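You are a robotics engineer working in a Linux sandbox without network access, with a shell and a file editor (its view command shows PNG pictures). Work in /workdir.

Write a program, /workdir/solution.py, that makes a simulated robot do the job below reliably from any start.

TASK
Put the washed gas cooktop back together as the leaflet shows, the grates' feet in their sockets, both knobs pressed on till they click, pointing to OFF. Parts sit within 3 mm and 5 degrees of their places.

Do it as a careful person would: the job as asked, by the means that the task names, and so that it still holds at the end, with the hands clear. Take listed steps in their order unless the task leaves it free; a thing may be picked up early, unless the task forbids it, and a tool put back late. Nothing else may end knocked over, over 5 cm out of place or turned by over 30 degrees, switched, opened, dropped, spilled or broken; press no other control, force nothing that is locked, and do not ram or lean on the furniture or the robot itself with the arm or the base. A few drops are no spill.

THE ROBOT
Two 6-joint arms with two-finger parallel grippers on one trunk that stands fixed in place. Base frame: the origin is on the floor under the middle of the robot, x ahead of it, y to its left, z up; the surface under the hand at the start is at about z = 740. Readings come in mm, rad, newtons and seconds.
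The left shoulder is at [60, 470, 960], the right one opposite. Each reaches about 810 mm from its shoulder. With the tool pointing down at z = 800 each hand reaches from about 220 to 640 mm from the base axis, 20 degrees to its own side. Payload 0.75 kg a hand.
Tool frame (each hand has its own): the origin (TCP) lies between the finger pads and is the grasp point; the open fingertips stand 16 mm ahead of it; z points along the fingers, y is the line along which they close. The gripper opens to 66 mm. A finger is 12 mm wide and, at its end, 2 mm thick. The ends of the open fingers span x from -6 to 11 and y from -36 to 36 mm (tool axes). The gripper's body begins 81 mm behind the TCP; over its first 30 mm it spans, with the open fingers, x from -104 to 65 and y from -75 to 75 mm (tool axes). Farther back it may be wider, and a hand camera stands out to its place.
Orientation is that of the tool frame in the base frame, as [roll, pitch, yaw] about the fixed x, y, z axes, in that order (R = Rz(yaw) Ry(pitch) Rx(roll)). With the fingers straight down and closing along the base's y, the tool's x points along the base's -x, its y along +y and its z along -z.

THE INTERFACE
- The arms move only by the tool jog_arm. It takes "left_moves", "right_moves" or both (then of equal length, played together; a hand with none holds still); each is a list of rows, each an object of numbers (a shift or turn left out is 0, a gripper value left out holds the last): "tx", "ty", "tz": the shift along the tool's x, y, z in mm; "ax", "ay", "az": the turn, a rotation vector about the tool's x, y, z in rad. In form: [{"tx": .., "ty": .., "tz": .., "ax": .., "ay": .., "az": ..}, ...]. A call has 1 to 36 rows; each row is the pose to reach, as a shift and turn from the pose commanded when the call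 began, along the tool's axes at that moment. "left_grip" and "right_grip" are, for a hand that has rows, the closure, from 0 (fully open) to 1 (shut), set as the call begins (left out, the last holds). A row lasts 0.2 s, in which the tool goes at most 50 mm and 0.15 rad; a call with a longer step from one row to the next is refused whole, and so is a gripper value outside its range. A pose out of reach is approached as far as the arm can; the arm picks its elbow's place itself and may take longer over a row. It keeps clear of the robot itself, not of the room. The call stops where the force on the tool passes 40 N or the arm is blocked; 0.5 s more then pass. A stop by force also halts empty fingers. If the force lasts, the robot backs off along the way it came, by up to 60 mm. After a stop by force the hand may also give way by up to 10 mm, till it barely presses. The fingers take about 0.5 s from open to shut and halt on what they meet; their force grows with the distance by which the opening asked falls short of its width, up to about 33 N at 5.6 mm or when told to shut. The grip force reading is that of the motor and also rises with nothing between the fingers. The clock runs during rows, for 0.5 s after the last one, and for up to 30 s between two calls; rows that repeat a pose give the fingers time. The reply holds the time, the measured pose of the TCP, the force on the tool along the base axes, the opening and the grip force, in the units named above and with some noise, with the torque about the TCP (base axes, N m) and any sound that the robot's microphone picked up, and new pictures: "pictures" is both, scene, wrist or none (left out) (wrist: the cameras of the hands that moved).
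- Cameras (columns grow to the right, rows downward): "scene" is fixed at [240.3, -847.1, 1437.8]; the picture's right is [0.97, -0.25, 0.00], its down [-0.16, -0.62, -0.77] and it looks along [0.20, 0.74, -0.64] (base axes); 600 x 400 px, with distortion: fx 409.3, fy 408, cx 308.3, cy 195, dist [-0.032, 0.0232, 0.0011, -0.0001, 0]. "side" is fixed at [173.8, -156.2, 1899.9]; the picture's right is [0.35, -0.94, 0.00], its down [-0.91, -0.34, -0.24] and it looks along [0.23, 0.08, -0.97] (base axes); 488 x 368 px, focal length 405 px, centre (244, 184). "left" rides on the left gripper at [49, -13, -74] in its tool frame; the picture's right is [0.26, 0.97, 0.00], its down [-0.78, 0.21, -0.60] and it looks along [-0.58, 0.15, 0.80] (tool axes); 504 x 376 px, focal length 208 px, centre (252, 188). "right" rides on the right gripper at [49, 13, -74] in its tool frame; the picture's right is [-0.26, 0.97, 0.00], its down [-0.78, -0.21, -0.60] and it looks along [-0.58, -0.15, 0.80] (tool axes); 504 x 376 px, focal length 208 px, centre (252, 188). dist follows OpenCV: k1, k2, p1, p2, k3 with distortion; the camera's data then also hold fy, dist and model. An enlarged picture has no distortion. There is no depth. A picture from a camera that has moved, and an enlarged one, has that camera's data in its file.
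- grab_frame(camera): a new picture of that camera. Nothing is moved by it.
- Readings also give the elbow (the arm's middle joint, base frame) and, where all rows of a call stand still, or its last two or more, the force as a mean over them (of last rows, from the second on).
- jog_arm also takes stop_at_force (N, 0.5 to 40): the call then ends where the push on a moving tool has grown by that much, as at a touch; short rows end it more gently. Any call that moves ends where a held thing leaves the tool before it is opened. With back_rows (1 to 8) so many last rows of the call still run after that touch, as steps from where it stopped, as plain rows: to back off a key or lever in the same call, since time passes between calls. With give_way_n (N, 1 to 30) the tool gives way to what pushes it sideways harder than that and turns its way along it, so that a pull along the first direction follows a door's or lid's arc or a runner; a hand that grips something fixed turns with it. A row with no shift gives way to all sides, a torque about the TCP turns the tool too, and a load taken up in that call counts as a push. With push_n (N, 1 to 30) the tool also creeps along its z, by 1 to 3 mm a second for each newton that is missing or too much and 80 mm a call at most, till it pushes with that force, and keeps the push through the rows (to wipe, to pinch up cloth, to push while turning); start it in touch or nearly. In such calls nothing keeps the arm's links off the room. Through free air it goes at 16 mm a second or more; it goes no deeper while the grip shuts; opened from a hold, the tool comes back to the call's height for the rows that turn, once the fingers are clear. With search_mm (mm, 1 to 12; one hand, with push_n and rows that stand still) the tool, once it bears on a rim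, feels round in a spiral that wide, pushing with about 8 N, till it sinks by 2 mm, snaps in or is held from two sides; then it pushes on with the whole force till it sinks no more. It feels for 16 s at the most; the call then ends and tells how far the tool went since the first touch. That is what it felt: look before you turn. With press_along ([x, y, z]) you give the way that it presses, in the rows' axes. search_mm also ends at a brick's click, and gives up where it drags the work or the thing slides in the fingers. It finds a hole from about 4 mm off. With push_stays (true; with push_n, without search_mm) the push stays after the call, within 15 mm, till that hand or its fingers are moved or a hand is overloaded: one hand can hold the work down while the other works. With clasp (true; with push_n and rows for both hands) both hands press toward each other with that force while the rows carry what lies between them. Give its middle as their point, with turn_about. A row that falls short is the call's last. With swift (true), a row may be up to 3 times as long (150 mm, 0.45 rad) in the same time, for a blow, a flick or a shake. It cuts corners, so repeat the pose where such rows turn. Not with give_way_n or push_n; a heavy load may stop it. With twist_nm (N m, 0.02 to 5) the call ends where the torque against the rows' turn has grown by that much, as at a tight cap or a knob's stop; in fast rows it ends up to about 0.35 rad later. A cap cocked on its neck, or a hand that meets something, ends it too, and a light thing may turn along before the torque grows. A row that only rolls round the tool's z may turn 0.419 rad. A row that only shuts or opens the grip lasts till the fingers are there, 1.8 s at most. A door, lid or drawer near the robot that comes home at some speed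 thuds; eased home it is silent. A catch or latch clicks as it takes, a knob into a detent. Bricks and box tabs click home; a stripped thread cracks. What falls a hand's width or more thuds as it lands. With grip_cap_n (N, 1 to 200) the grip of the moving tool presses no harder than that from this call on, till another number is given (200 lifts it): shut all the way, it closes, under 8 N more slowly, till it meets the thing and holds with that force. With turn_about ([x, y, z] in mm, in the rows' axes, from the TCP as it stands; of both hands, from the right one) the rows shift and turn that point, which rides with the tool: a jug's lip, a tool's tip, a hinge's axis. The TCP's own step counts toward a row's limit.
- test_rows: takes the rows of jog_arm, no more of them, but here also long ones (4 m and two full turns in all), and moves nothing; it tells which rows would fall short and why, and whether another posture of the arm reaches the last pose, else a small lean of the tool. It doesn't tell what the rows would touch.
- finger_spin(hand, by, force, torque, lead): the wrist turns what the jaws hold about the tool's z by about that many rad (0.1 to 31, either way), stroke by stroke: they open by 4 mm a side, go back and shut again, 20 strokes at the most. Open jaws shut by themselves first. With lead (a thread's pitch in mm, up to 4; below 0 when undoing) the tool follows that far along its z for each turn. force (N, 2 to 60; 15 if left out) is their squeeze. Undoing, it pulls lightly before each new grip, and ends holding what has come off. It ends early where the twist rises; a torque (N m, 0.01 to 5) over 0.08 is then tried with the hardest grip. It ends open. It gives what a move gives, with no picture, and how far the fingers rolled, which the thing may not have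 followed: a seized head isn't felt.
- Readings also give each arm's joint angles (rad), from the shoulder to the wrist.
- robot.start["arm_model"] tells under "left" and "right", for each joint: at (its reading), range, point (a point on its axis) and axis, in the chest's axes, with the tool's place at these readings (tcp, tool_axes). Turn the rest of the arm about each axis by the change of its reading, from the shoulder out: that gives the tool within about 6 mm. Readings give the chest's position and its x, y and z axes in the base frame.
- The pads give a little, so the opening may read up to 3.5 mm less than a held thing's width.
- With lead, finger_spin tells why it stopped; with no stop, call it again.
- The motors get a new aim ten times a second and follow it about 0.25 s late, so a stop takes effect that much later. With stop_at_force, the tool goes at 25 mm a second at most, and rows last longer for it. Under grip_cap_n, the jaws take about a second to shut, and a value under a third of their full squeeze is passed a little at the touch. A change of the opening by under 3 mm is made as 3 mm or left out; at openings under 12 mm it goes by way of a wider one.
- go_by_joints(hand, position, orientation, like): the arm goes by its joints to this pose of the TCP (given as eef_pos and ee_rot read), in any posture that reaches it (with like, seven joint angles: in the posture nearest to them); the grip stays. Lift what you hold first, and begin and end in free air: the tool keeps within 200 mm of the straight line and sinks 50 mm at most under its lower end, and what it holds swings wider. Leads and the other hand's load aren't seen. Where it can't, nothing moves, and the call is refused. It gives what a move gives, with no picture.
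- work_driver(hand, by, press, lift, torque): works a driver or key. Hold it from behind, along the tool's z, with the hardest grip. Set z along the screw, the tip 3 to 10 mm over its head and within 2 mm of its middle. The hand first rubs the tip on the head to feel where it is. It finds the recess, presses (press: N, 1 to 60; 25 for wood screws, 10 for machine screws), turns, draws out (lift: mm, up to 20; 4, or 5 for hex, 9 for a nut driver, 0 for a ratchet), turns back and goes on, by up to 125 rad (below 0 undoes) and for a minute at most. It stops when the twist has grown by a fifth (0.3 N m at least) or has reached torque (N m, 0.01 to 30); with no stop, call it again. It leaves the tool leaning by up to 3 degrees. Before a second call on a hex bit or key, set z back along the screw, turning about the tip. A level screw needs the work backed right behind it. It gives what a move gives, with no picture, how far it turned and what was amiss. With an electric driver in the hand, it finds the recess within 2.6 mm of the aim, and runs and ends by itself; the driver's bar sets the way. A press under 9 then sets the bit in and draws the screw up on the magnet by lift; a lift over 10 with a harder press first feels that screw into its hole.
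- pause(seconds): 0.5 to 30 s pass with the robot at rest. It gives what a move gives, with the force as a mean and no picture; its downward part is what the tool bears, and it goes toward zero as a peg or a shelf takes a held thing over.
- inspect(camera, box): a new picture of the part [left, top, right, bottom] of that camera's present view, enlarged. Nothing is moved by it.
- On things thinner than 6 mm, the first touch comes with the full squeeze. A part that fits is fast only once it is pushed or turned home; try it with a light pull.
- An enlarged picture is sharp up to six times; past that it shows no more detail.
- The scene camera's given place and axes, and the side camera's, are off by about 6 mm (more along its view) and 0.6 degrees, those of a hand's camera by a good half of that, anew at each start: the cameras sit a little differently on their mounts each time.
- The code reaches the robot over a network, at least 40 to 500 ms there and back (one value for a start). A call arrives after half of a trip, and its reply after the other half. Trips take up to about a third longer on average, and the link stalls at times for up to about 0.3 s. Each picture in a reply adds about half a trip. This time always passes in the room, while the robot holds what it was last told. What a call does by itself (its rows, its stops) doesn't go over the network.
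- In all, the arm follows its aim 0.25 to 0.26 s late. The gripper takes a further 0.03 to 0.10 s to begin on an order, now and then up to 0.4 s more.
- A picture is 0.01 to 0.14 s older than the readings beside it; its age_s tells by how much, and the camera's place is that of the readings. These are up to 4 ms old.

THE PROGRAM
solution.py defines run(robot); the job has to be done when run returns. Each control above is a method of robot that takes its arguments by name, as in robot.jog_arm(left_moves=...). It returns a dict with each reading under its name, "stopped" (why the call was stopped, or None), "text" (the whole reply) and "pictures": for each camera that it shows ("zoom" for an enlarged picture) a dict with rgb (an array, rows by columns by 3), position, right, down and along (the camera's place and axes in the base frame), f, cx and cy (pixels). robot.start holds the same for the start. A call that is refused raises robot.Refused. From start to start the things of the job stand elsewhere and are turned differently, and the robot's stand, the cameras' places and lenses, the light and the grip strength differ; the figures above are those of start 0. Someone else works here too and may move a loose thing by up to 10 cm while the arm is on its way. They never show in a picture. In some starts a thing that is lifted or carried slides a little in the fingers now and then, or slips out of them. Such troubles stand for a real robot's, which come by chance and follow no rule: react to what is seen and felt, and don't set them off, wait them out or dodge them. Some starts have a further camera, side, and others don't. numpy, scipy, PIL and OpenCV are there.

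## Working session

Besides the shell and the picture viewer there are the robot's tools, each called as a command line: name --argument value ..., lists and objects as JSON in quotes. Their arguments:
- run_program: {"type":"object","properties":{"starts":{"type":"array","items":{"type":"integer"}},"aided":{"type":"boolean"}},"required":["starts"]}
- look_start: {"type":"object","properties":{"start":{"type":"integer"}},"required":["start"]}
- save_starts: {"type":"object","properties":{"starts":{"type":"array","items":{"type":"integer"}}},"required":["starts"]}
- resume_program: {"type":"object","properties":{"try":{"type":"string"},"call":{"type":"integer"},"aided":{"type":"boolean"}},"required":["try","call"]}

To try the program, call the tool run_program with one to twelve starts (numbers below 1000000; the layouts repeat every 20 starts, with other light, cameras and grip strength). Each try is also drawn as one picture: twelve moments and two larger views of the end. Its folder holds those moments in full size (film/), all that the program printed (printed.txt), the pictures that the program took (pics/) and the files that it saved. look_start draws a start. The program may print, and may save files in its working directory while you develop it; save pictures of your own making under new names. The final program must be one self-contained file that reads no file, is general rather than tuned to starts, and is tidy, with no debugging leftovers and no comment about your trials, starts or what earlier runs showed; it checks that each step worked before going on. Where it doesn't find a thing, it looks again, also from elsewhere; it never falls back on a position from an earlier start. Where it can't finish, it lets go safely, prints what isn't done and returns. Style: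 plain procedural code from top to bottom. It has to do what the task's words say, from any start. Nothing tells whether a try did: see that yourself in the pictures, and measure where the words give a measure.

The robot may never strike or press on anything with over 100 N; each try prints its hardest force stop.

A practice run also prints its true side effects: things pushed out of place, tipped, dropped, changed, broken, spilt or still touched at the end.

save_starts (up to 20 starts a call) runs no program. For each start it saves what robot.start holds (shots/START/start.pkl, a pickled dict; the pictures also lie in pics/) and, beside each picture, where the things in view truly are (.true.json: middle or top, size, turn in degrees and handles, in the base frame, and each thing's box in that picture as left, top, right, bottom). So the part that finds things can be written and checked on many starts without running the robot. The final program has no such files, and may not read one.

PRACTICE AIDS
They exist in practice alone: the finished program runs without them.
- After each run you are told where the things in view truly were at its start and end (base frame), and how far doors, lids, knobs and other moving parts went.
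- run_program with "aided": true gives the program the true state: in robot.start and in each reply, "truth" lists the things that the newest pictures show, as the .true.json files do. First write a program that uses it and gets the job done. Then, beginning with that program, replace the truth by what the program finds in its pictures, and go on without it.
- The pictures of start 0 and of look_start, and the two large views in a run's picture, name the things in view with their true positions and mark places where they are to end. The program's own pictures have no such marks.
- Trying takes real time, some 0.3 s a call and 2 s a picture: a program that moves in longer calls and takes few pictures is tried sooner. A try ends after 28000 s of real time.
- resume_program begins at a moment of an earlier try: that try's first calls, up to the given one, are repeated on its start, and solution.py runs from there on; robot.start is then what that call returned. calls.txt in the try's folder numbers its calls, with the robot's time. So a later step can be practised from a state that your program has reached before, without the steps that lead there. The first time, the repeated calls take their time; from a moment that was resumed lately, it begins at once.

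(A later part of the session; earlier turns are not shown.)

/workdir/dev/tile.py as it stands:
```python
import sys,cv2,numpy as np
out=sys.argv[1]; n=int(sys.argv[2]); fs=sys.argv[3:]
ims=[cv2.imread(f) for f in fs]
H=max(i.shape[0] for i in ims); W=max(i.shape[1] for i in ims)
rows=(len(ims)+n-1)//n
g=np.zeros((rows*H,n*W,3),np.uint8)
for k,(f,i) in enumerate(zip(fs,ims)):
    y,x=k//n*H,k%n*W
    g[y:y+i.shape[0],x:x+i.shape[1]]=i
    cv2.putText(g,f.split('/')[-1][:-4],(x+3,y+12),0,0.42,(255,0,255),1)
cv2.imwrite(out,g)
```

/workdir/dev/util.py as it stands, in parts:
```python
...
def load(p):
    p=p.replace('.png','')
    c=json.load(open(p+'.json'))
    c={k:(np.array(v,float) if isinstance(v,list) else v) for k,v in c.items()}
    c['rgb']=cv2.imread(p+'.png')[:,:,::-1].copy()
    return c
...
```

View /workdir/start0/pics/000_side.png

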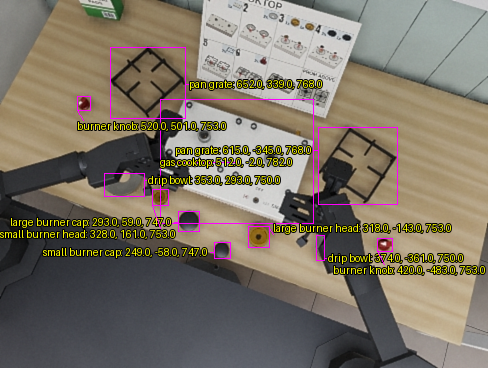

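View /workdir/start0/pics/000_scene.png

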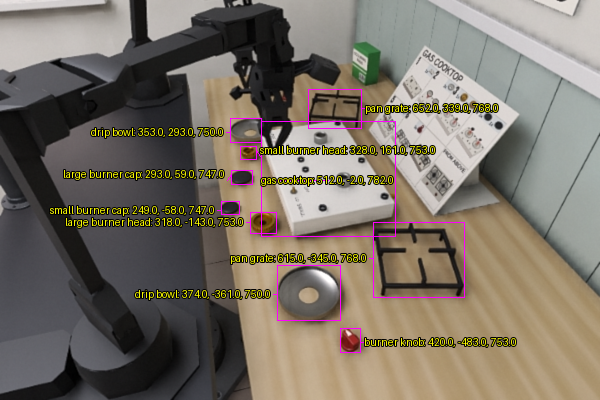

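```bash
cd /workdir; ls view runs runs/002_start0/pics; cat dev/mlib.py; cat dev/ba.py; cat dev/util.py; python3 -c "
import json,glob
for s in range(20):
    T={}
    for f in glob.glob(f'shots/{s}/pics/*.true.json'):
        d=json.load(open(f))
        if isinstance(d,dict): d=d.get('things',d)
        if s==0: print(f, str(d)[:600])
"
```

```text
runs:
002_start0
003_start0
004_start0
005_start0
006_start0
007_start0
007_start12
007_start15
007_start16
007_start9
008_start0

runs/002_start0/pics:
000_left.json
000_left.png
000_right.json
000_right.png
000_scene.json
000_scene.png
000_side.json
000_side.png
001_left.json
001_left.png
001_right.json
001_right.png
001_scene.json
001_scene.png
002_zoom.json
002_zoom.png
003_zoom.json
003_zoom.png
004_zoom.json
004_zoom.png
005_zoom.json
005_zoom.png
006_zoom.json
006_zoom.png
007_zoom.json
007_zoom.png
008_zoom.json
008_zoom.png
009_zoom.json
009_zoom.png
010_zoom.json
010_zoom.png
011_zoom.json
011_zoom.png
012_zoom.json
012_zoom.png
013_zoom.json
013_zoom.png
014_zoom.json
014_zoom.png
015_zoom.json
015_zoom.png
016_zoom.json
016_zoom.png
017_zoom.json
017_zoom.png
018_zoom.json
018_zoom.png
020_zoom.json
020_zoom.png
021_zoom.json
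021_zoom.png
022_zoom.json
022_zoom.png
023_zoom.json
023_zoom.png

view:
a.png
b.png
ov_scene0.png
ov_scene1.png
ov_side0.png
ov_side1.png
import numpy as np, cv2, pickle
from scipy.spatial.transform import Rotation as Rot
np.set_printoptions(precision=2,suppress=True,linewidth=200)
S={}
LOG=[]
def note(r):
    for h in ('left','right'):
        if h+'_eef_pos' in r:
            S[h]=(np.array(r[h+'_eef_pos'],float),Rot.from_euler('xyz',r[h+'_ee_rot']).as_matrix())
            S[h+'q']=np.array(r[h+'_joint angles'])
    S['last']=r
    return r
def aim(psi,th):
    psi,th=np.radians([psi,th])
    z=np.array([np.sin(th)*np.cos(psi),np.sin(th)*np.sin(psi),-np.cos(th)]);y=np.array([-np.sin(psi),np.cos(psi),0])
    return np.c_[np.cross(y,z),y,z]
def rows(t,a,step=30,turn=0.1,hold=0):
    n=int(max(1,np.ceil(np.linalg.norm(t)/step),np.ceil(np.linalg.norm(a)/turn)))
    n=min(n,36-hold)
    return [dict(zip(('tx','ty','tz','ax','ay','az'),map(float,np.r_[t,a]*min(1,k/n)))) for k in range(1,n+1+hold)]
def shift(robot,h,d,step=30,hold=0,**kw):
    return note(robot.jog_arm(**{h+'_moves':rows(S[h][1].T@np.asarray(d,float),np.zeros(3),step,hold=hold)},**kw))
def goto(robot,h,p,R,n=1,step=30,**kw):
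    for i in range(n):
        p0,R0=S[h]
        r=note(robot.jog_arm(**{h+'_moves':rows(R0.T@(np.asarray(p,float)-p0),Rot.from_matrix(R0.T@R).as_rotvec(),step)},**kw))
        if r['stopped']: print('STOP',r['stopped'])
    return r
def err(h,p,R):
    return np.r_[S[h][0]-p,np.degrees(Rot.from_matrix(S[h][1]@R.T).as_rotvec())]
def proj(c,P):
    d=np.asarray(P,float)-c['position']
    z=d@c['along']
    return np.array([c['cx']+c['f']*(d@c['right'])/z, c['cy']+c['f']*(d@c['down'])/z])
def zoomat(robot,cam,u,v,k):
    W,H=(504,376) if cam in('left','right') else (600,400) if cam=='scene' else (488,368)
    w,h=W/k,H/k
    u=np.clip(u-w/2,0,W-w);v=np.clip(v-h/2,0,H-h)
    return robot.inspect(camera=cam,box=[int(u),int(v),int(u+w),int(v+h)])['pictures']['zoom']
def keep(tag,h,pics):
    LOG.append(dict(tag=tag,hand=h,pose=S[h],q=S[h+'q'],opening=S['last'].get(h+'_opening'),pics=pics))
def dump():
    pickle.dump(LOG,open('log.pkl','wb'))
def things(robot,name):
    return sorted([t for t in robot.start['truth'] if t['name']==name],key=lambda t:-t['centre'][1])
def frame(R=np.eye(3),p=(0,0,0)):
    T=np.eye(4);T[:3,:3]=R;T[:3,3]=p;return T
ARM={}
JI=[0,1,3,4,5,6]
def setarm(s):
    for h,m in s['arm_model'].items():
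        ax=np.array(m['axis'])[JI]
        ARM[h]=(np.array(m['at'])[JI],np.array(m['point'])[JI]+[0,0,960],ax/np.linalg.norm(ax,axis=1)[:,None],frame(Rot.from_matrix(np.array(m['tool_axes']).T).as_matrix(),np.array(m['tcp'])+[0,0,960]))
def fk(h,q):
    at,pt,ax,T0=ARM[h];T=np.eye(4);A=[];P=[]
    Rs=Rot.from_rotvec(ax*(q-at)[:,None]).as_matrix()
    for R,p,a in zip(Rs,pt,ax):
        A.append(T[:3,:3]@a);P.append(T[:3,:3]@p+T[:3,3])
        T=T@frame(R,p-R@p)
    T=T@T0;A=np.array(A)
    return T,np.vstack([np.cross(A,T[:3,3]-np.array(P)).T,A.T])
def diff(A,B):
    return np.r_[A[:3,3]-B[:3,3],Rot.from_matrix(A[:3,:3]@B[:3,:3].T).as_rotvec()]
def ik(h,T,q):
    q=np.array(q,float)
    for i in range(30):
        F,J=fk(h,q);d=np.linalg.solve(J,diff(T,F));q+=d*min(1,0.3/abs(d).max())
        if abs(d).max()<1e-6: break
    return q
def pose(h): return frame(S[h][1],S[h][0])
def rel(A,B):
    D=np.linalg.inv(A)@B
    return dict(zip(('tx','ty','tz','ax','ay','az'),map(float,np.r_[D[:3,3],Rot.from_matrix(D[:3,:3]).as_rotvec()])))
from vis0 import *
from scipy.optimize import least_squares
from scipy.sparse import lil_matrix
def bundle(views,model,G,free,reaches=(8,5,3,3),thr=4,bias=True):
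    """views: list of dict(pics,T,mask)"""
    G=dict(G)
    for reach in reaches:
        M=model(G);O=[]
        for v in views:
            o=[]
            for c in v['pics']:
                s=samples(c,v['T'],M,v.get('mask'))
                if len(s)==0: continue
                off,g=measure(c,M,s,reach);k=g>thr
                o.append((c,s[k],s[k,4:6]+off[k,None]*s[k,6:8]))
            O.append(o)
        st=np.r_[0,np.cumsum([len(m['pts']) for m in M])]
        def res(x):
            G1=dict(G);G1.update(zip(free,x));A=np.vstack([m['pts'] for m in model(G1)]);out=[]
            for k,(v,o) in enumerate(zip(views,O)):
                T=twist(x[len(free)+6*k:][:6]*[1,1,1,.01,.01,.01])@v['T']
                for c,s,q in o:
                    b=st[s[:,0].astype(int)];P=A[b+s[:,1].astype(int)]*(1-s[:,3:4])+A[b+s[:,2].astype(int)]*s[:,3:4]
                    out.append(((q-pix(c,app(T,P)))*s[:,6:8]).sum(1))
            return np.r_[np.concatenate(out),(x-x0)*0.05]
        x0=np.r_[[G[k] for k in free],np.zeros(6*len(views))]
        x=x0.copy();nf=len(free)
        n=[sum(len(s) for c,s,q in o) for o in O];cs=np.r_[0,np.cumsum(n)]
        for it in range(6):
            r=res(x);J=np.zeros((len(r),len(x)))
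            for i in range(nf):
                d=x.copy();d[i]+=1e-3;J[:,i]=(res(d)-r)/1e-3
            for i in range(6):
                d=x.copy();d[nf+i::6]+=1e-3;col=(res(d)-r)/1e-3
                for k in range(len(views)): J[cs[k]:cs[k+1],nf+6*k+i]=col[cs[k]:cs[k+1]];J[cs[-1]+nf+6*k+i,nf+6*k+i]=.05
            w=1/(1+(r/max(.5,reach/(2+it)))**2)**2;w[cs[-1]:]=1
            x-=np.linalg.solve(J.T@(J*w[:,None]),J.T@(w*r))
        G.update(zip(free,x))
        for k,v in enumerate(views): v['T']=twist(x[nf+6*k:][:6]*[1,1,1,.01,.01,.01])@v['T']
        print(reach,len(r),round(np.median(abs(r)),3),{k:round(float(G[k]),2) for k in free})
    return G
import json,cv2,numpy as np
def load(p):
    p=p.replace('.png','')
    c=json.load(open(p+'.json'))
    c={k:(np.array(v,float) if isinstance(v,list) else v) for k,v in c.items()}
    c['rgb']=cv2.imread(p+'.png')[:,:,::-1].copy()
    return c
def ray(c,u,v):
    d=c['along']+c['right']*(u-c['cx'])/c['f']+c['down']*(v-c['cy'])/c['f']
    return d/np.linalg.norm(d)
def onz(c,u,v,z):
    d=ray(c,u,v); return c['position']+d*(z-c['position'][2])/d[2]
def tri(obs):
    A=np.zeros((3,3));b=np.zeros(3)
    for c,u,v in obs:
        d=ray(c,u,v);M=np.eye(3)-np.outer(d,d);A+=M;b+=M@c['position']
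    return np.linalg.solve(A,b)
shots/0/pics/000_side.true.json [{'name': 'gas cooktop', 'centre': [512.0, -2.0, 782.0], 'size': [400.0, 274.0, 84.0], 'yaw': -89.0, 'tilt': 0, 'foot_top_z': [740.0, 824.0], 'box': [160, 99, 313, 223]}, {'name': 'drip bowl', 'centre': [353.0, 293.0, 750.0], 'size': [126.0, 126.0, 20.0], 'yaw': 105.0, 'tilt': 0, 'foot_top_z': [740.0, 760.0], 'box': [104, 173, 144, 196]}, {'name': 'large burner head', 'centre': [318.0, -143.0, 753.0], 'size': [58.0, 58.0, 26.0], 'yaw': 168.0, 'tilt': 0, 'foot_top_z': [740.0, 766.0], 'box': [248, 226, 269, 247]}, {'name': 'large burner cap', 'centre': [293.0, 59.0, 747.0], 'size': [58.0, 58.0, 
shots/0/pics/000_scene.true.json [{'name': 'gas cooktop', 'centre': [512.0, -2.0, 782.0], 'size': [400.0, 274.0, 84.0], 'yaw': -89.0, 'tilt': 0, 'foot_top_z': [740.0, 824.0], 'box': [261, 121, 395, 236]}, {'name': 'drip bowl', 'centre': [353.0, 293.0, 750.0], 'size': [126.0, 126.0, 20.0], 'yaw': 105.0, 'tilt': 0, 'foot_top_z': [740.0, 760.0], 'box': [230, 118, 261, 142]}, {'name': 'large burner head', 'centre': [318.0, -143.0, 753.0], 'size': [58.0, 58.0, 26.0], 'yaw': 168.0, 'tilt': 0, 'foot_top_z': [740.0, 766.0], 'box': [250, 212, 276, 233]}, {'name': 'large burner cap', 'centre': [293.0, 59.0, 747.0], 'size': [58.0, 58.0,
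shots/0/pics/000_right.true.json [{'name': 'gas cooktop', 'centre': [512.0, -2.0, 782.0], 'size': [400.0, 274.0, 84.0], 'yaw': -89.0, 'tilt': 0, 'foot_top_z': [740.0, 824.0], 'box': [277, 16, 504, 213]}, {'name': 'drip bowl', 'centre': [353.0, 293.0, 750.0], 'size': [126.0, 126.0, 20.0], 'yaw': 105.0, 'tilt': 0, 'foot_top_z': [740.0, 760.0]}, {'name': 'large burner head', 'centre': [318.0, -143.0, 753.0], 'size': [58.0, 58.0, 26.0], 'yaw': 168.0, 'tilt': 0, 'foot_top_z': [740.0, 766.0], 'box': [287, 10, 330, 60]}, {'name': 'large burner cap', 'centre': [293.0, 59.0, 747.0], 'size': [58.0, 58.0, 14.0], 'yaw': 57.0, 'tilt': 0, 
shots/0/pics/000_left.true.json [{'name': 'gas cooktop', 'centre': [512.0, -2.0, 782.0], 'size': [400.0, 274.0, 84.0], 'yaw': -89.0, 'tilt': 0, 'foot_top_z': [740.0, 824.0], 'box': [0, 44, 301, 233]}, {'name': 'drip bowl', 'centre': [353.0, 293.0, 750.0], 'size': [126.0, 126.0, 20.0], 'yaw': 105.0, 'tilt': 0, 'foot_top_z': [740.0, 760.0], 'box': [317, 59, 404, 145]}, {'name': 'large burner head', 'centre': [318.0, -143.0, 753.0], 'size': [58.0, 58.0, 26.0], 'yaw': 168.0, 'tilt': 0, 'foot_top_z': [740.0, 766.0], 'box': [0, 0, 62, 27]}, {'name': 'large burner cap', 'centre': [293.0, 59.0, 747.0], 'size': [58.0, 58.0, 14.0], 'y
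```

```bash
cd /workdir; python3 dev/tile.py view/a.png 4 runs/002_start0/pics/0{02,03,04,05,06,07,08,09,10,11,12,13}_zoom.png; python3 dev/tile.py view/b.png 3 runs/002_start0/pics/0{14,15,16,17,18,20,21,22,23}_zoom.png; python3 -c "
from PIL import Image
print(Image.open('/workdir/view/a.png').size,Image.open('/workdir/view/b.png').size)"
```

```text
(2400, 1188) (1800, 1188)
```

View /workdir/view/a.png

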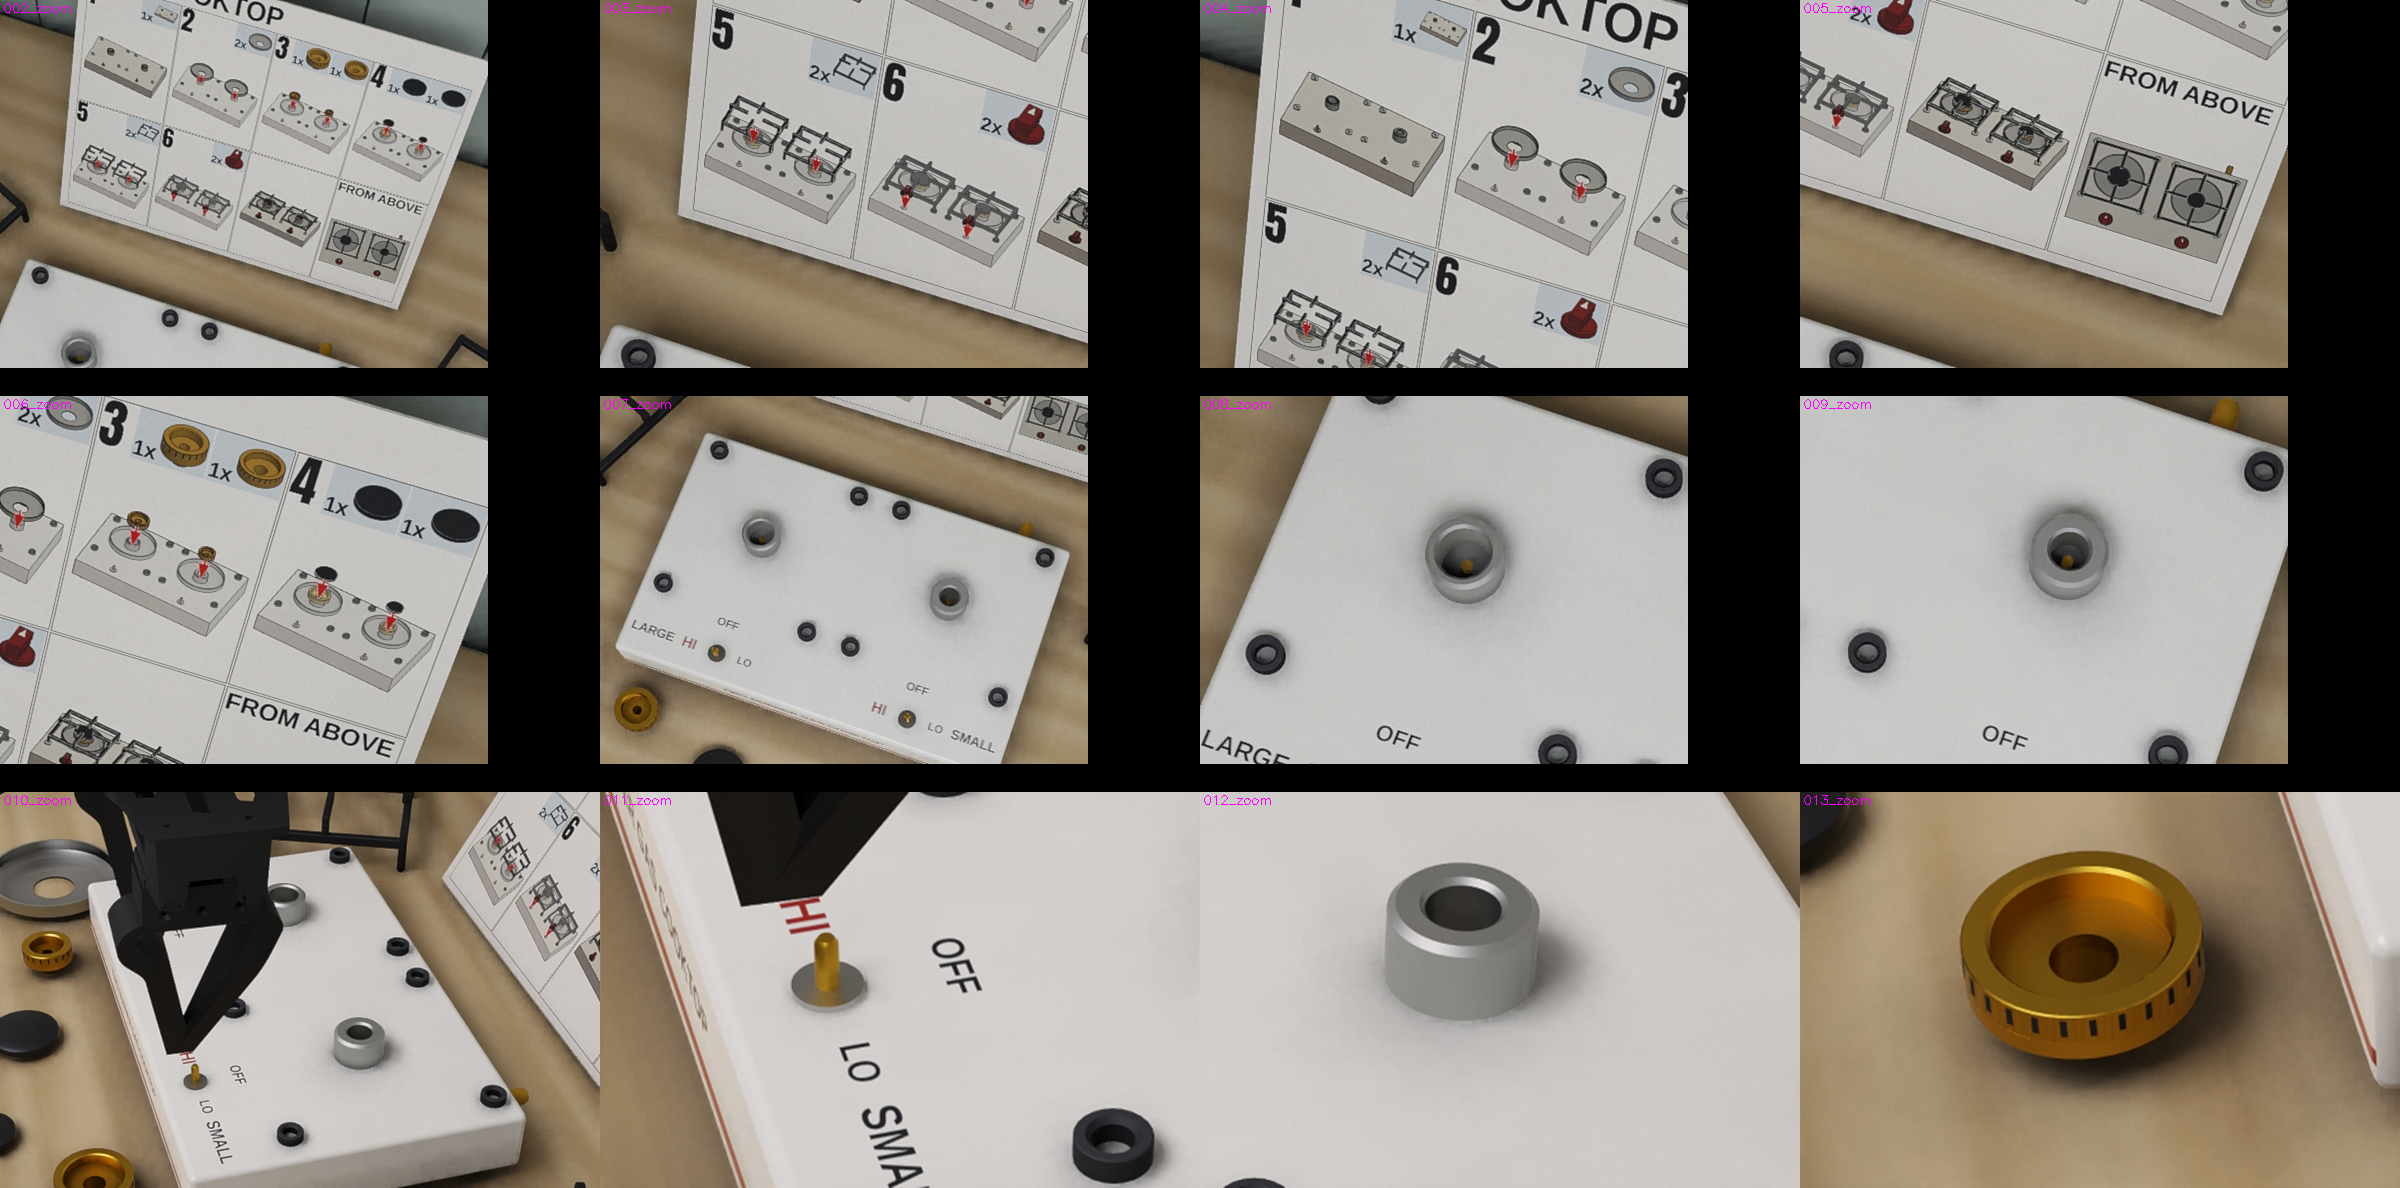

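View /workdir/view/b.png

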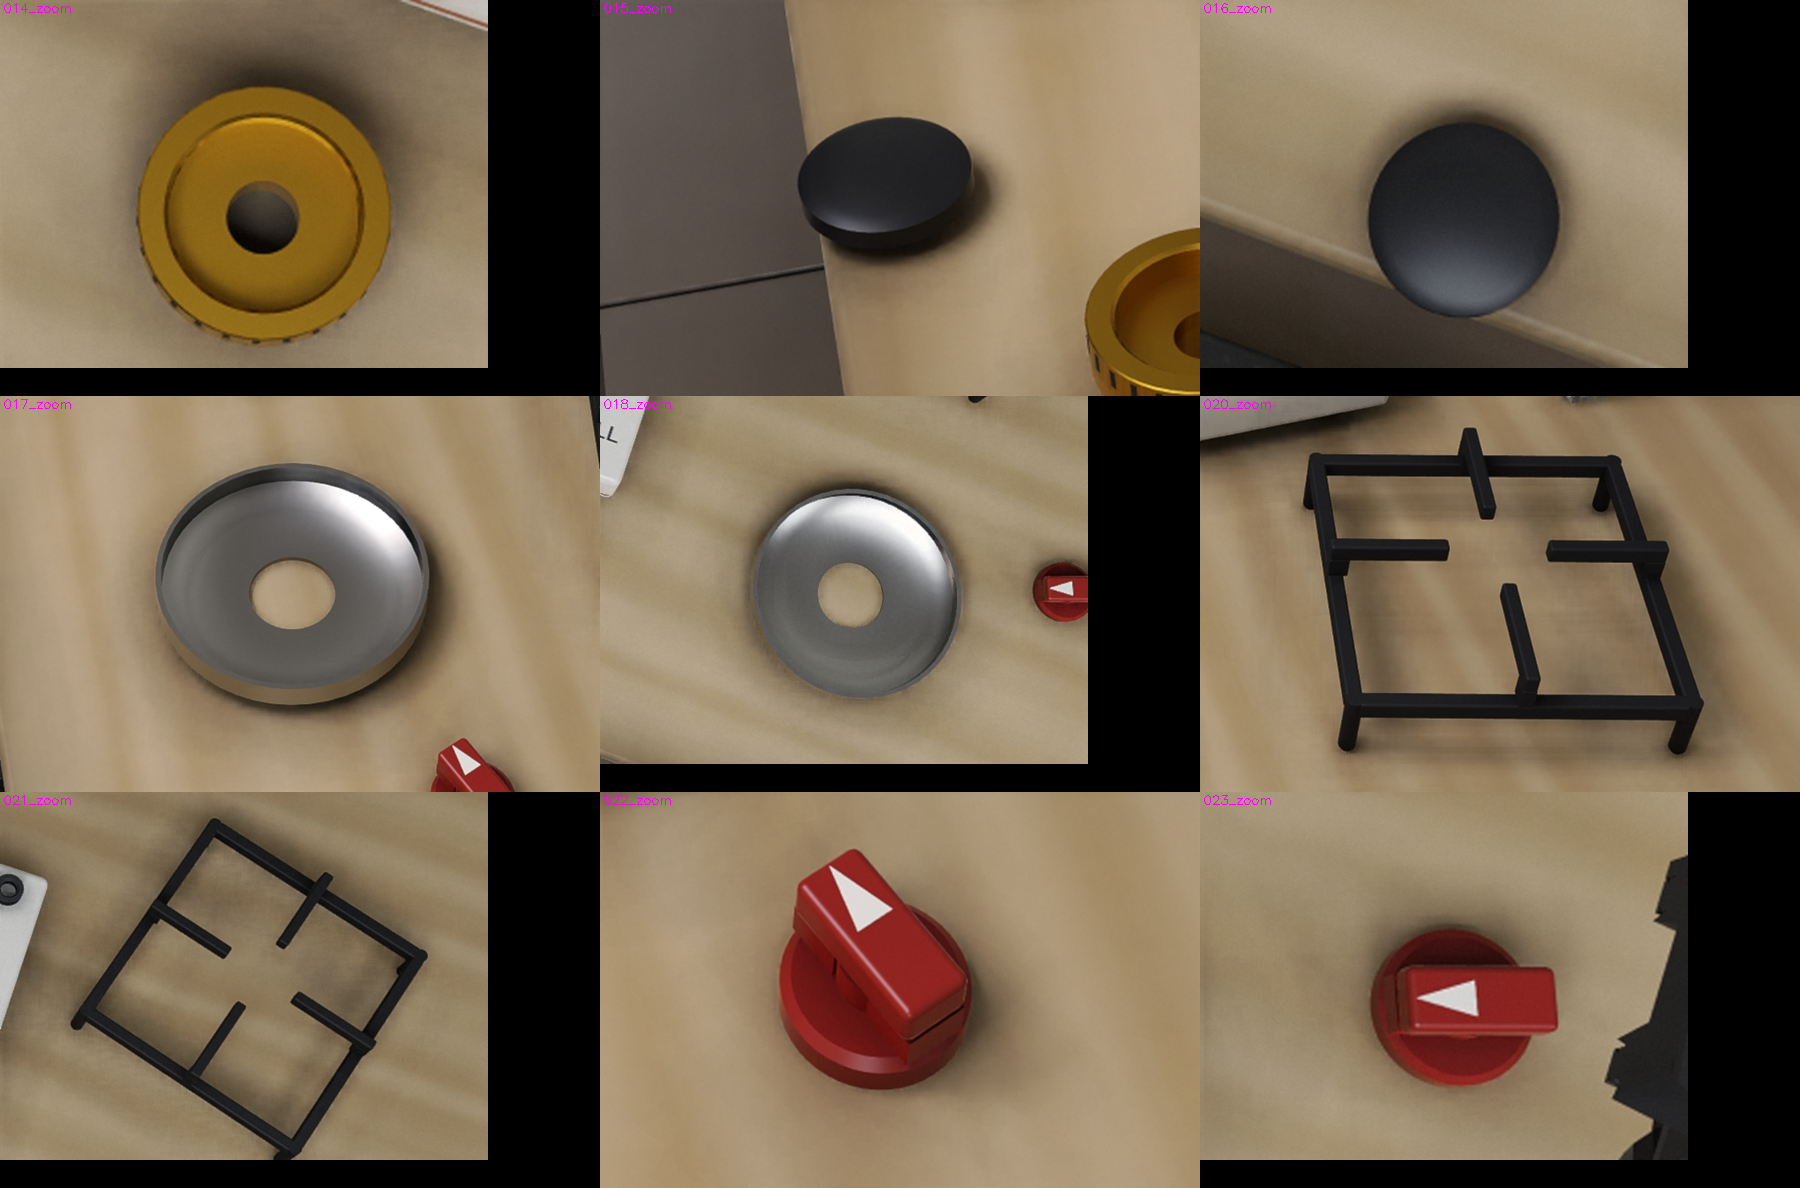

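```bash
cd /workdir; python3 -c "
import pickle,numpy as np
np.set_printoptions(precision=3,suppress=True,linewidth=200)
for s in (0,7):
  d=pickle.load(open(f'shots/{s}/start.pkl','rb'))
  if s==0: print(d.keys())
  for h in('left','right'):
    m=d['arm_model'][h]
    for k in m: print(h,k,np.array(m[k]).tolist())
  print(d['chest position'],d['chest axes'])
for s in range(20):
  d=pickle.load(open(f'shots/{s}/start.pkl','rb'))
  print(s,[(k,round(float(c['f'])),c['rgb'].shape[:2],'dist' in c) for k,c in d['pictures'].items() if k in('left','right')],d['left_eef_pos'],d['right_eef_pos'],d['arm_model']['left']['point'][0],d['chest position'])
"; cat dev/e4.py | head -60; cat runs/008_start0/calls.txt | head -5
```

```text
dict_keys(['stopped', 'text', 'time', 'left_eef_pos', 'left_ee_rot', 'left_wrist_force', 'left_torque', 'left_opening', 'left_grasp_force', 'left_joint angles', 'left_elbow', 'right_eef_pos', 'right_ee_rot', 'right_wrist_force', 'right_torque', 'right_opening', 'right_grasp_force', 'right_joint angles', 'right_elbow', 'chest position', 'chest axes', 'pictures', 'arm_model'])
left at [0.9163, 0.34627, 0.0, 1.24756, 0.00052, 1.56259, 0.91508]
left range [[-3.05433, 3.05433], [-1.81514, 1.22173], [0.0, 0.0], [0.03491, 3.10669], [-3.05433, 3.05433], [-1.8326, 2.19911], [-3.05433, 3.05433]]
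left point [[60.0, 470.0, -48.1], [60.0, 470.0, 0.0], [60.0, 470.0, 0.0], [156.1, 344.8, 262.0], [277.8, 186.2, 257.4], [338.7, 106.9, 255.1], [337.7, 108.1, 150.4]]
left axis [[0.0, 0.0, -1.0], [0.7933, 0.6088, 0.0], [0.0, 0.0, 0.0], [0.7933, 0.6088, 0.0], [-0.6086, 0.7931, 0.023], [0.7933, 0.6088, -0.0005], [0.0094, -0.0114, 0.9999]]
left slides [False, False, False, False, False, False, False]
left tcp [336.9, 109.1, 55.4]
left tool_axes [[-1.0, 0.0002, 0.0086], [0.0003, 0.9999, 0.0114], [-0.0086, 0.0114, -0.9999]]
right at [0.68085, 0.01641, 0.0, 1.57376, -0.00017, 1.56224, 0.68085]
right range [[-3.05433, 3.05433], [-1.81514, 1.22173], [0.0, 0.0], [0.03491, 3.10669], [-3.05433, 3.05433], [-1.8326, 2.19911], [-3.05433, 3.05433]]
right point [[60.0, -470.0, -48.0], [60.0, -470.0, 0.0], [60.0, -470.0, 0.0], [110.1, -429.4, 299.0], [265.5, -303.5, 295.1], [343.2, -240.6, 293.1], [342.3, -241.4, 188.4]]
right axis [[0.0, 0.0, 1.0], [-0.6294, 0.777, 0.0], [0.0, 0.0, 0.0], [-0.6294, 0.777, 0.0], [0.7769, 0.6293, -0.0195], [-0.6294, 0.777, -0.0002], [-0.0084, -0.007, -0.9999]]
right slides [False, False, False, False, False, False, False]
right tcp [341.6, -242.0, 93.4]
right tool_axes [[-1.0, 0.0008, 0.0076], [0.0008, 1.0, -0.007], [-0.0076, -0.007, -0.9999]]
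[0.1, -0.0, 960.2] [[1.0, 0.0004, 0.0], [-0.0004, 1.0, 0.0], [0.0, 0.0, 1.0]]
left at [0.9334, 0.43546, 0.00017, 1.04109, 0.0014, 1.67883, 0.93253]
left range [[-3.05433, 3.05433], [-1.81514, 1.22173], [0.0, 0.0], [0.03491, 3.10669], [-3.05433, 3.05433], [-1.8326, 2.19911], [-3.05433, 3.05433]]
left point [[60.0, 470.0, -48.0], [60.0, 470.0, 0.0], [60.0, 470.0, 0.0], [167.4, 324.9, 246.9], [285.9, 164.9, 265.7], [345.2, 84.9, 275.1], [344.2, 85.9, 170.4]]
left axis [[0.0, 0.0, -1.0], [0.8037, 0.5951, 0.0], [0.0, 0.0, 0.0], [0.8037, 0.5951, 0.0], [-0.5924, 0.8001, -0.0941], [0.8038, 0.595, -0.0013], [0.0092, -0.0102, 0.9999]]
left slides [False, False, False, False, False, False, False]
left tcp [343.4, 86.9, 75.4]
left tool_axes [[-1.0, 0.0003, 0.0084], [0.0004, 0.9999, 0.0102], [-0.0084, 0.0102, -0.9999]]
right at [0.48555, 0.15691, 0.0, 1.52664, -0.00122, 1.46939, 0.48328]
right range [[-3.05433, 3.05433], [-1.81514, 1.22173], [0.0, 0.0], [0.03491, 3.10669], [-3.05433, 3.05433], [-1.8326, 2.19911], [-3.05433, 3.05433]]
right point [[60.0, -470.0, -48.1], [60.0, -470.0, 0.0], [60.0, -470.0, 0.0], [153.5, -420.7, 287.0], [329.2, -327.9, 264.5], [417.1, -281.5, 253.3], [416.1, -282.2, 148.5]]
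right axis [[0.0, 0.0, 1.0], [-0.4668, 0.8844, 0.0], [0.0, 0.0, 0.0], [-0.4668, 0.8844, 0.0], [0.8788, 0.4638, -0.1125], [-0.4669, 0.8843, -0.0011], [-0.0094, -0.0063, -0.9999]]
right slides [False, False, False, False, False, False, False]
right tcp [415.3, -282.8, 53.5]
right tool_axes [[-1.0, -0.0017, 0.0086], [-0.0018, 1.0, -0.0062], [-0.0086, -0.0063, -0.9999]]
[-0.1, 0.0, 959.9] [[1.0, 0.0, 0.0], [0.0, 1.0, 0.0], [0.0, 0.0, 1.0]]
0 [('right', 208, (376, 504), False), ('left', 208, (376, 504), False)] [336.8, 109.1, 1015.5] [341.8, -241.9, 1053.4] [60.0, 470.0, -48.1] [0.1, -0.0, 960.2]
1 [('right', 208, (376, 504), False), ('left', 208, (376, 504), False)] [296.9, 193.7, 1096.5] [283.3, -61.8, 1061.2] [60.0, 470.0, -48.0] [-0.3, 0.0, 960.1]
2 [('right', 208, (376, 504), False), ('left', 208, (376, 504), False)] [349.8, 56.2, 1007.1] [431.3, -393.8, 1024.0] [60.0, 470.0, -48.0] [0.3, 0.1, 959.8]
3 [('right', 208, (376, 504), False), ('left', 208, (376, 504), False)] [264.5, 119.2, 1084.7] [301.7, -186.5, 1096.6] [60.0, 470.0, -48.0] [-0.1, -0.1, 960.0]
4 [('right', 208, (376, 504), False), ('left', 208, (376, 504), False)] [387.1, 158.4, 981.2] [260.6, -127.3, 1074.8] [60.0, 470.0, -48.0] [-0.0, -0.0, 960.2]
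5 [('right', 208, (376, 504), False), ('left', 208, (376, 504), False)] [354.0, 1.0, 979.3] [391.8, -312.0, 1026.8] [60.0, 470.0, -48.1] [0.1, -0.1, 960.0]
6 [('right', 208, (376, 504), False), ('left', 208, (376, 504), False)] [348.7, 230.9, 1050.6] [283.8, -60.6, 1069.4] [60.0, 470.0, -48.0] [-0.0, 0.1, 960.0]
7 [('right', 208, (376, 504), False), ('left', 208, (376, 504), False)] [343.4, 86.9, 1035.6] [415.4, -282.9, 1013.5] [60.0, 470.0, -48.0] [-0.1, 0.0, 959.9]
8 [('right', 208, (376, 504), False), ('left', 208, (376, 504), False)] [272.7, 100.2, 1068.2] [370.8, -192.5, 1006.7] [60.0, 470.0, -48.0] [-0.0, 0.0, 960.0]
9 [('right', 208, (376, 504), False), ('left', 208, (376, 504), False)] [336.4, 111.3, 1022.5] [334.0, -116.9, 982.3] [60.0, 470.0, -48.0] [-0.1, 0.0, 960.1]
10 [('right', 208, (376, 504), False), ('left', 208, (376, 504), False)] [342.6, 88.8, 981.7] [360.5, -212.6, 1052.8] [60.0, 470.0, -48.1] [-0.1, 0.0, 959.9]
11 [('right', 208, (376, 504), False), ('left', 208, (376, 504), False)] [278.9, 80.2, 1052.0] [365.8, -203.3, 1046.7] [60.0, 470.0, -48.1] [-0.0, 0.0, 960.2]
12 [('right', 208, (376, 504), False), ('left', 208, (376, 504), False)] [319.5, 153.5, 1047.3] [308.4, -174.1, 1086.4] [60.0, 470.0, -48.1] [0.1, 0.1, 959.9]
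13 [('right', 208, (376, 504), False), ('left', 208, (376, 504), False)] [342.0, 92.4, 1010.6] [359.0, -214.7, 1005.6] [60.0, 470.0, -48.0] [-0.2, 0.1, 960.1]
14 [('right', 208, (376, 504), False), ('left', 208, (376, 504), False)] [342.8, 90.4, 1023.9] [303.5, -183.5, 1085.6] [60.0, 470.0, -48.0] [0.1, -0.3, 959.9]
15 [('right', 208, (376, 504), False), ('left', 208, (376, 504), False)] [342.4, 88.2, 981.3] [380.0, -281.6, 1003.1] [60.0, 470.0, -48.1] [-0.1, 0.0, 960.1]
16 [('right', 208, (376, 504), False), ('left', 208, (376, 504), False)] [284.5, 56.9, 1054.6] [429.4, -290.0, 1030.2] [60.0, 470.0, -48.1] [0.0, 0.1, 959.9]
17 [('right', 208, (376, 504), False), ('left', 208, (376, 504), False)] [329.1, 130.6, 1056.7] [332.9, -120.6, 1005.7] [60.0, 470.0, -48.0] [-0.2, -0.1, 960.1]
18 [('right', 208, (376, 504), False), ('left', 208, (376, 504), False)] [269.6, 109.0, 1069.5] [265.9, -116.5, 1077.4] [60.0, 470.0, -48.1] [0.1, 0.1, 960.0]
19 [('right', 208, (376, 504), False), ('left', 208, (376, 504), False)] [271.6, 101.3, 1065.3] [355.4, -220.4, 1031.8] [60.0, 470.0, -48.1] [-0.1, -0.0, 959.9]
def joints(robot,h,p,R):
    return note(robot.go_by_joints(hand=h,position=list(map(float,p)),orientation=list(map(float,Rot.from_matrix(R).as_euler('xyz')))))
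def run(robot):
    note(robot.start);setarm(robot.start)
    ck=np.array(things(robot,'gas cooktop')[0]['centre'])
    LOG.append(dict(tag='truth',truth=robot.start['truth'],model=robot.start['arm_model']))
    goto(robot,'right',[300,-480,1100],aim(0,0))
    for h,sg in (('left',1),('right',-1)):
        for k,(x,y,z,psi,th) in enumerate([(400,130,1030,-35,0),(440,120,930,0,5),(440,140,930,-80,5),(520,110,900,-35,25),(470,130,900,-40,-12)]):
            p=np.array([x,sg*y,z]);R=aim(sg*psi,th)
            goto(robot,h,p,R)
            if k==0 and h=='left':
                for cam in('scene','side'):
                    keep(cam,h,[zoomat(robot,cam,*proj(robot.start['pictures'][cam],p+[0,0,70]),3.5)])
            w=note(robot.grab_frame(camera=h))['pictures'][h]
            keep('pose',h,[w]+[zoomat(robot,h,u,v,2.) for u,v in ((126,94),(378,94))])
        for g in (0,0.33,0.66,1):
            shift(robot,h,[0,0,0],hold=3,**{h+'_grip':g})
            w=note(robot.grab_frame(camera=h))['pictures'][h]
            keep('finger',h,[w,zoomat(robot,h,252,170,2.)])
        goto(robot,h,[300,sg*480,1100],aim(0,0),**{h+'_grip':0})
    dump()
1 4.8 s jog_arm
2 8.4 s jog_arm
3 14.1 s jog_arm
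4 15.5 s jog_arm
5 16.4 s jog_arm
```

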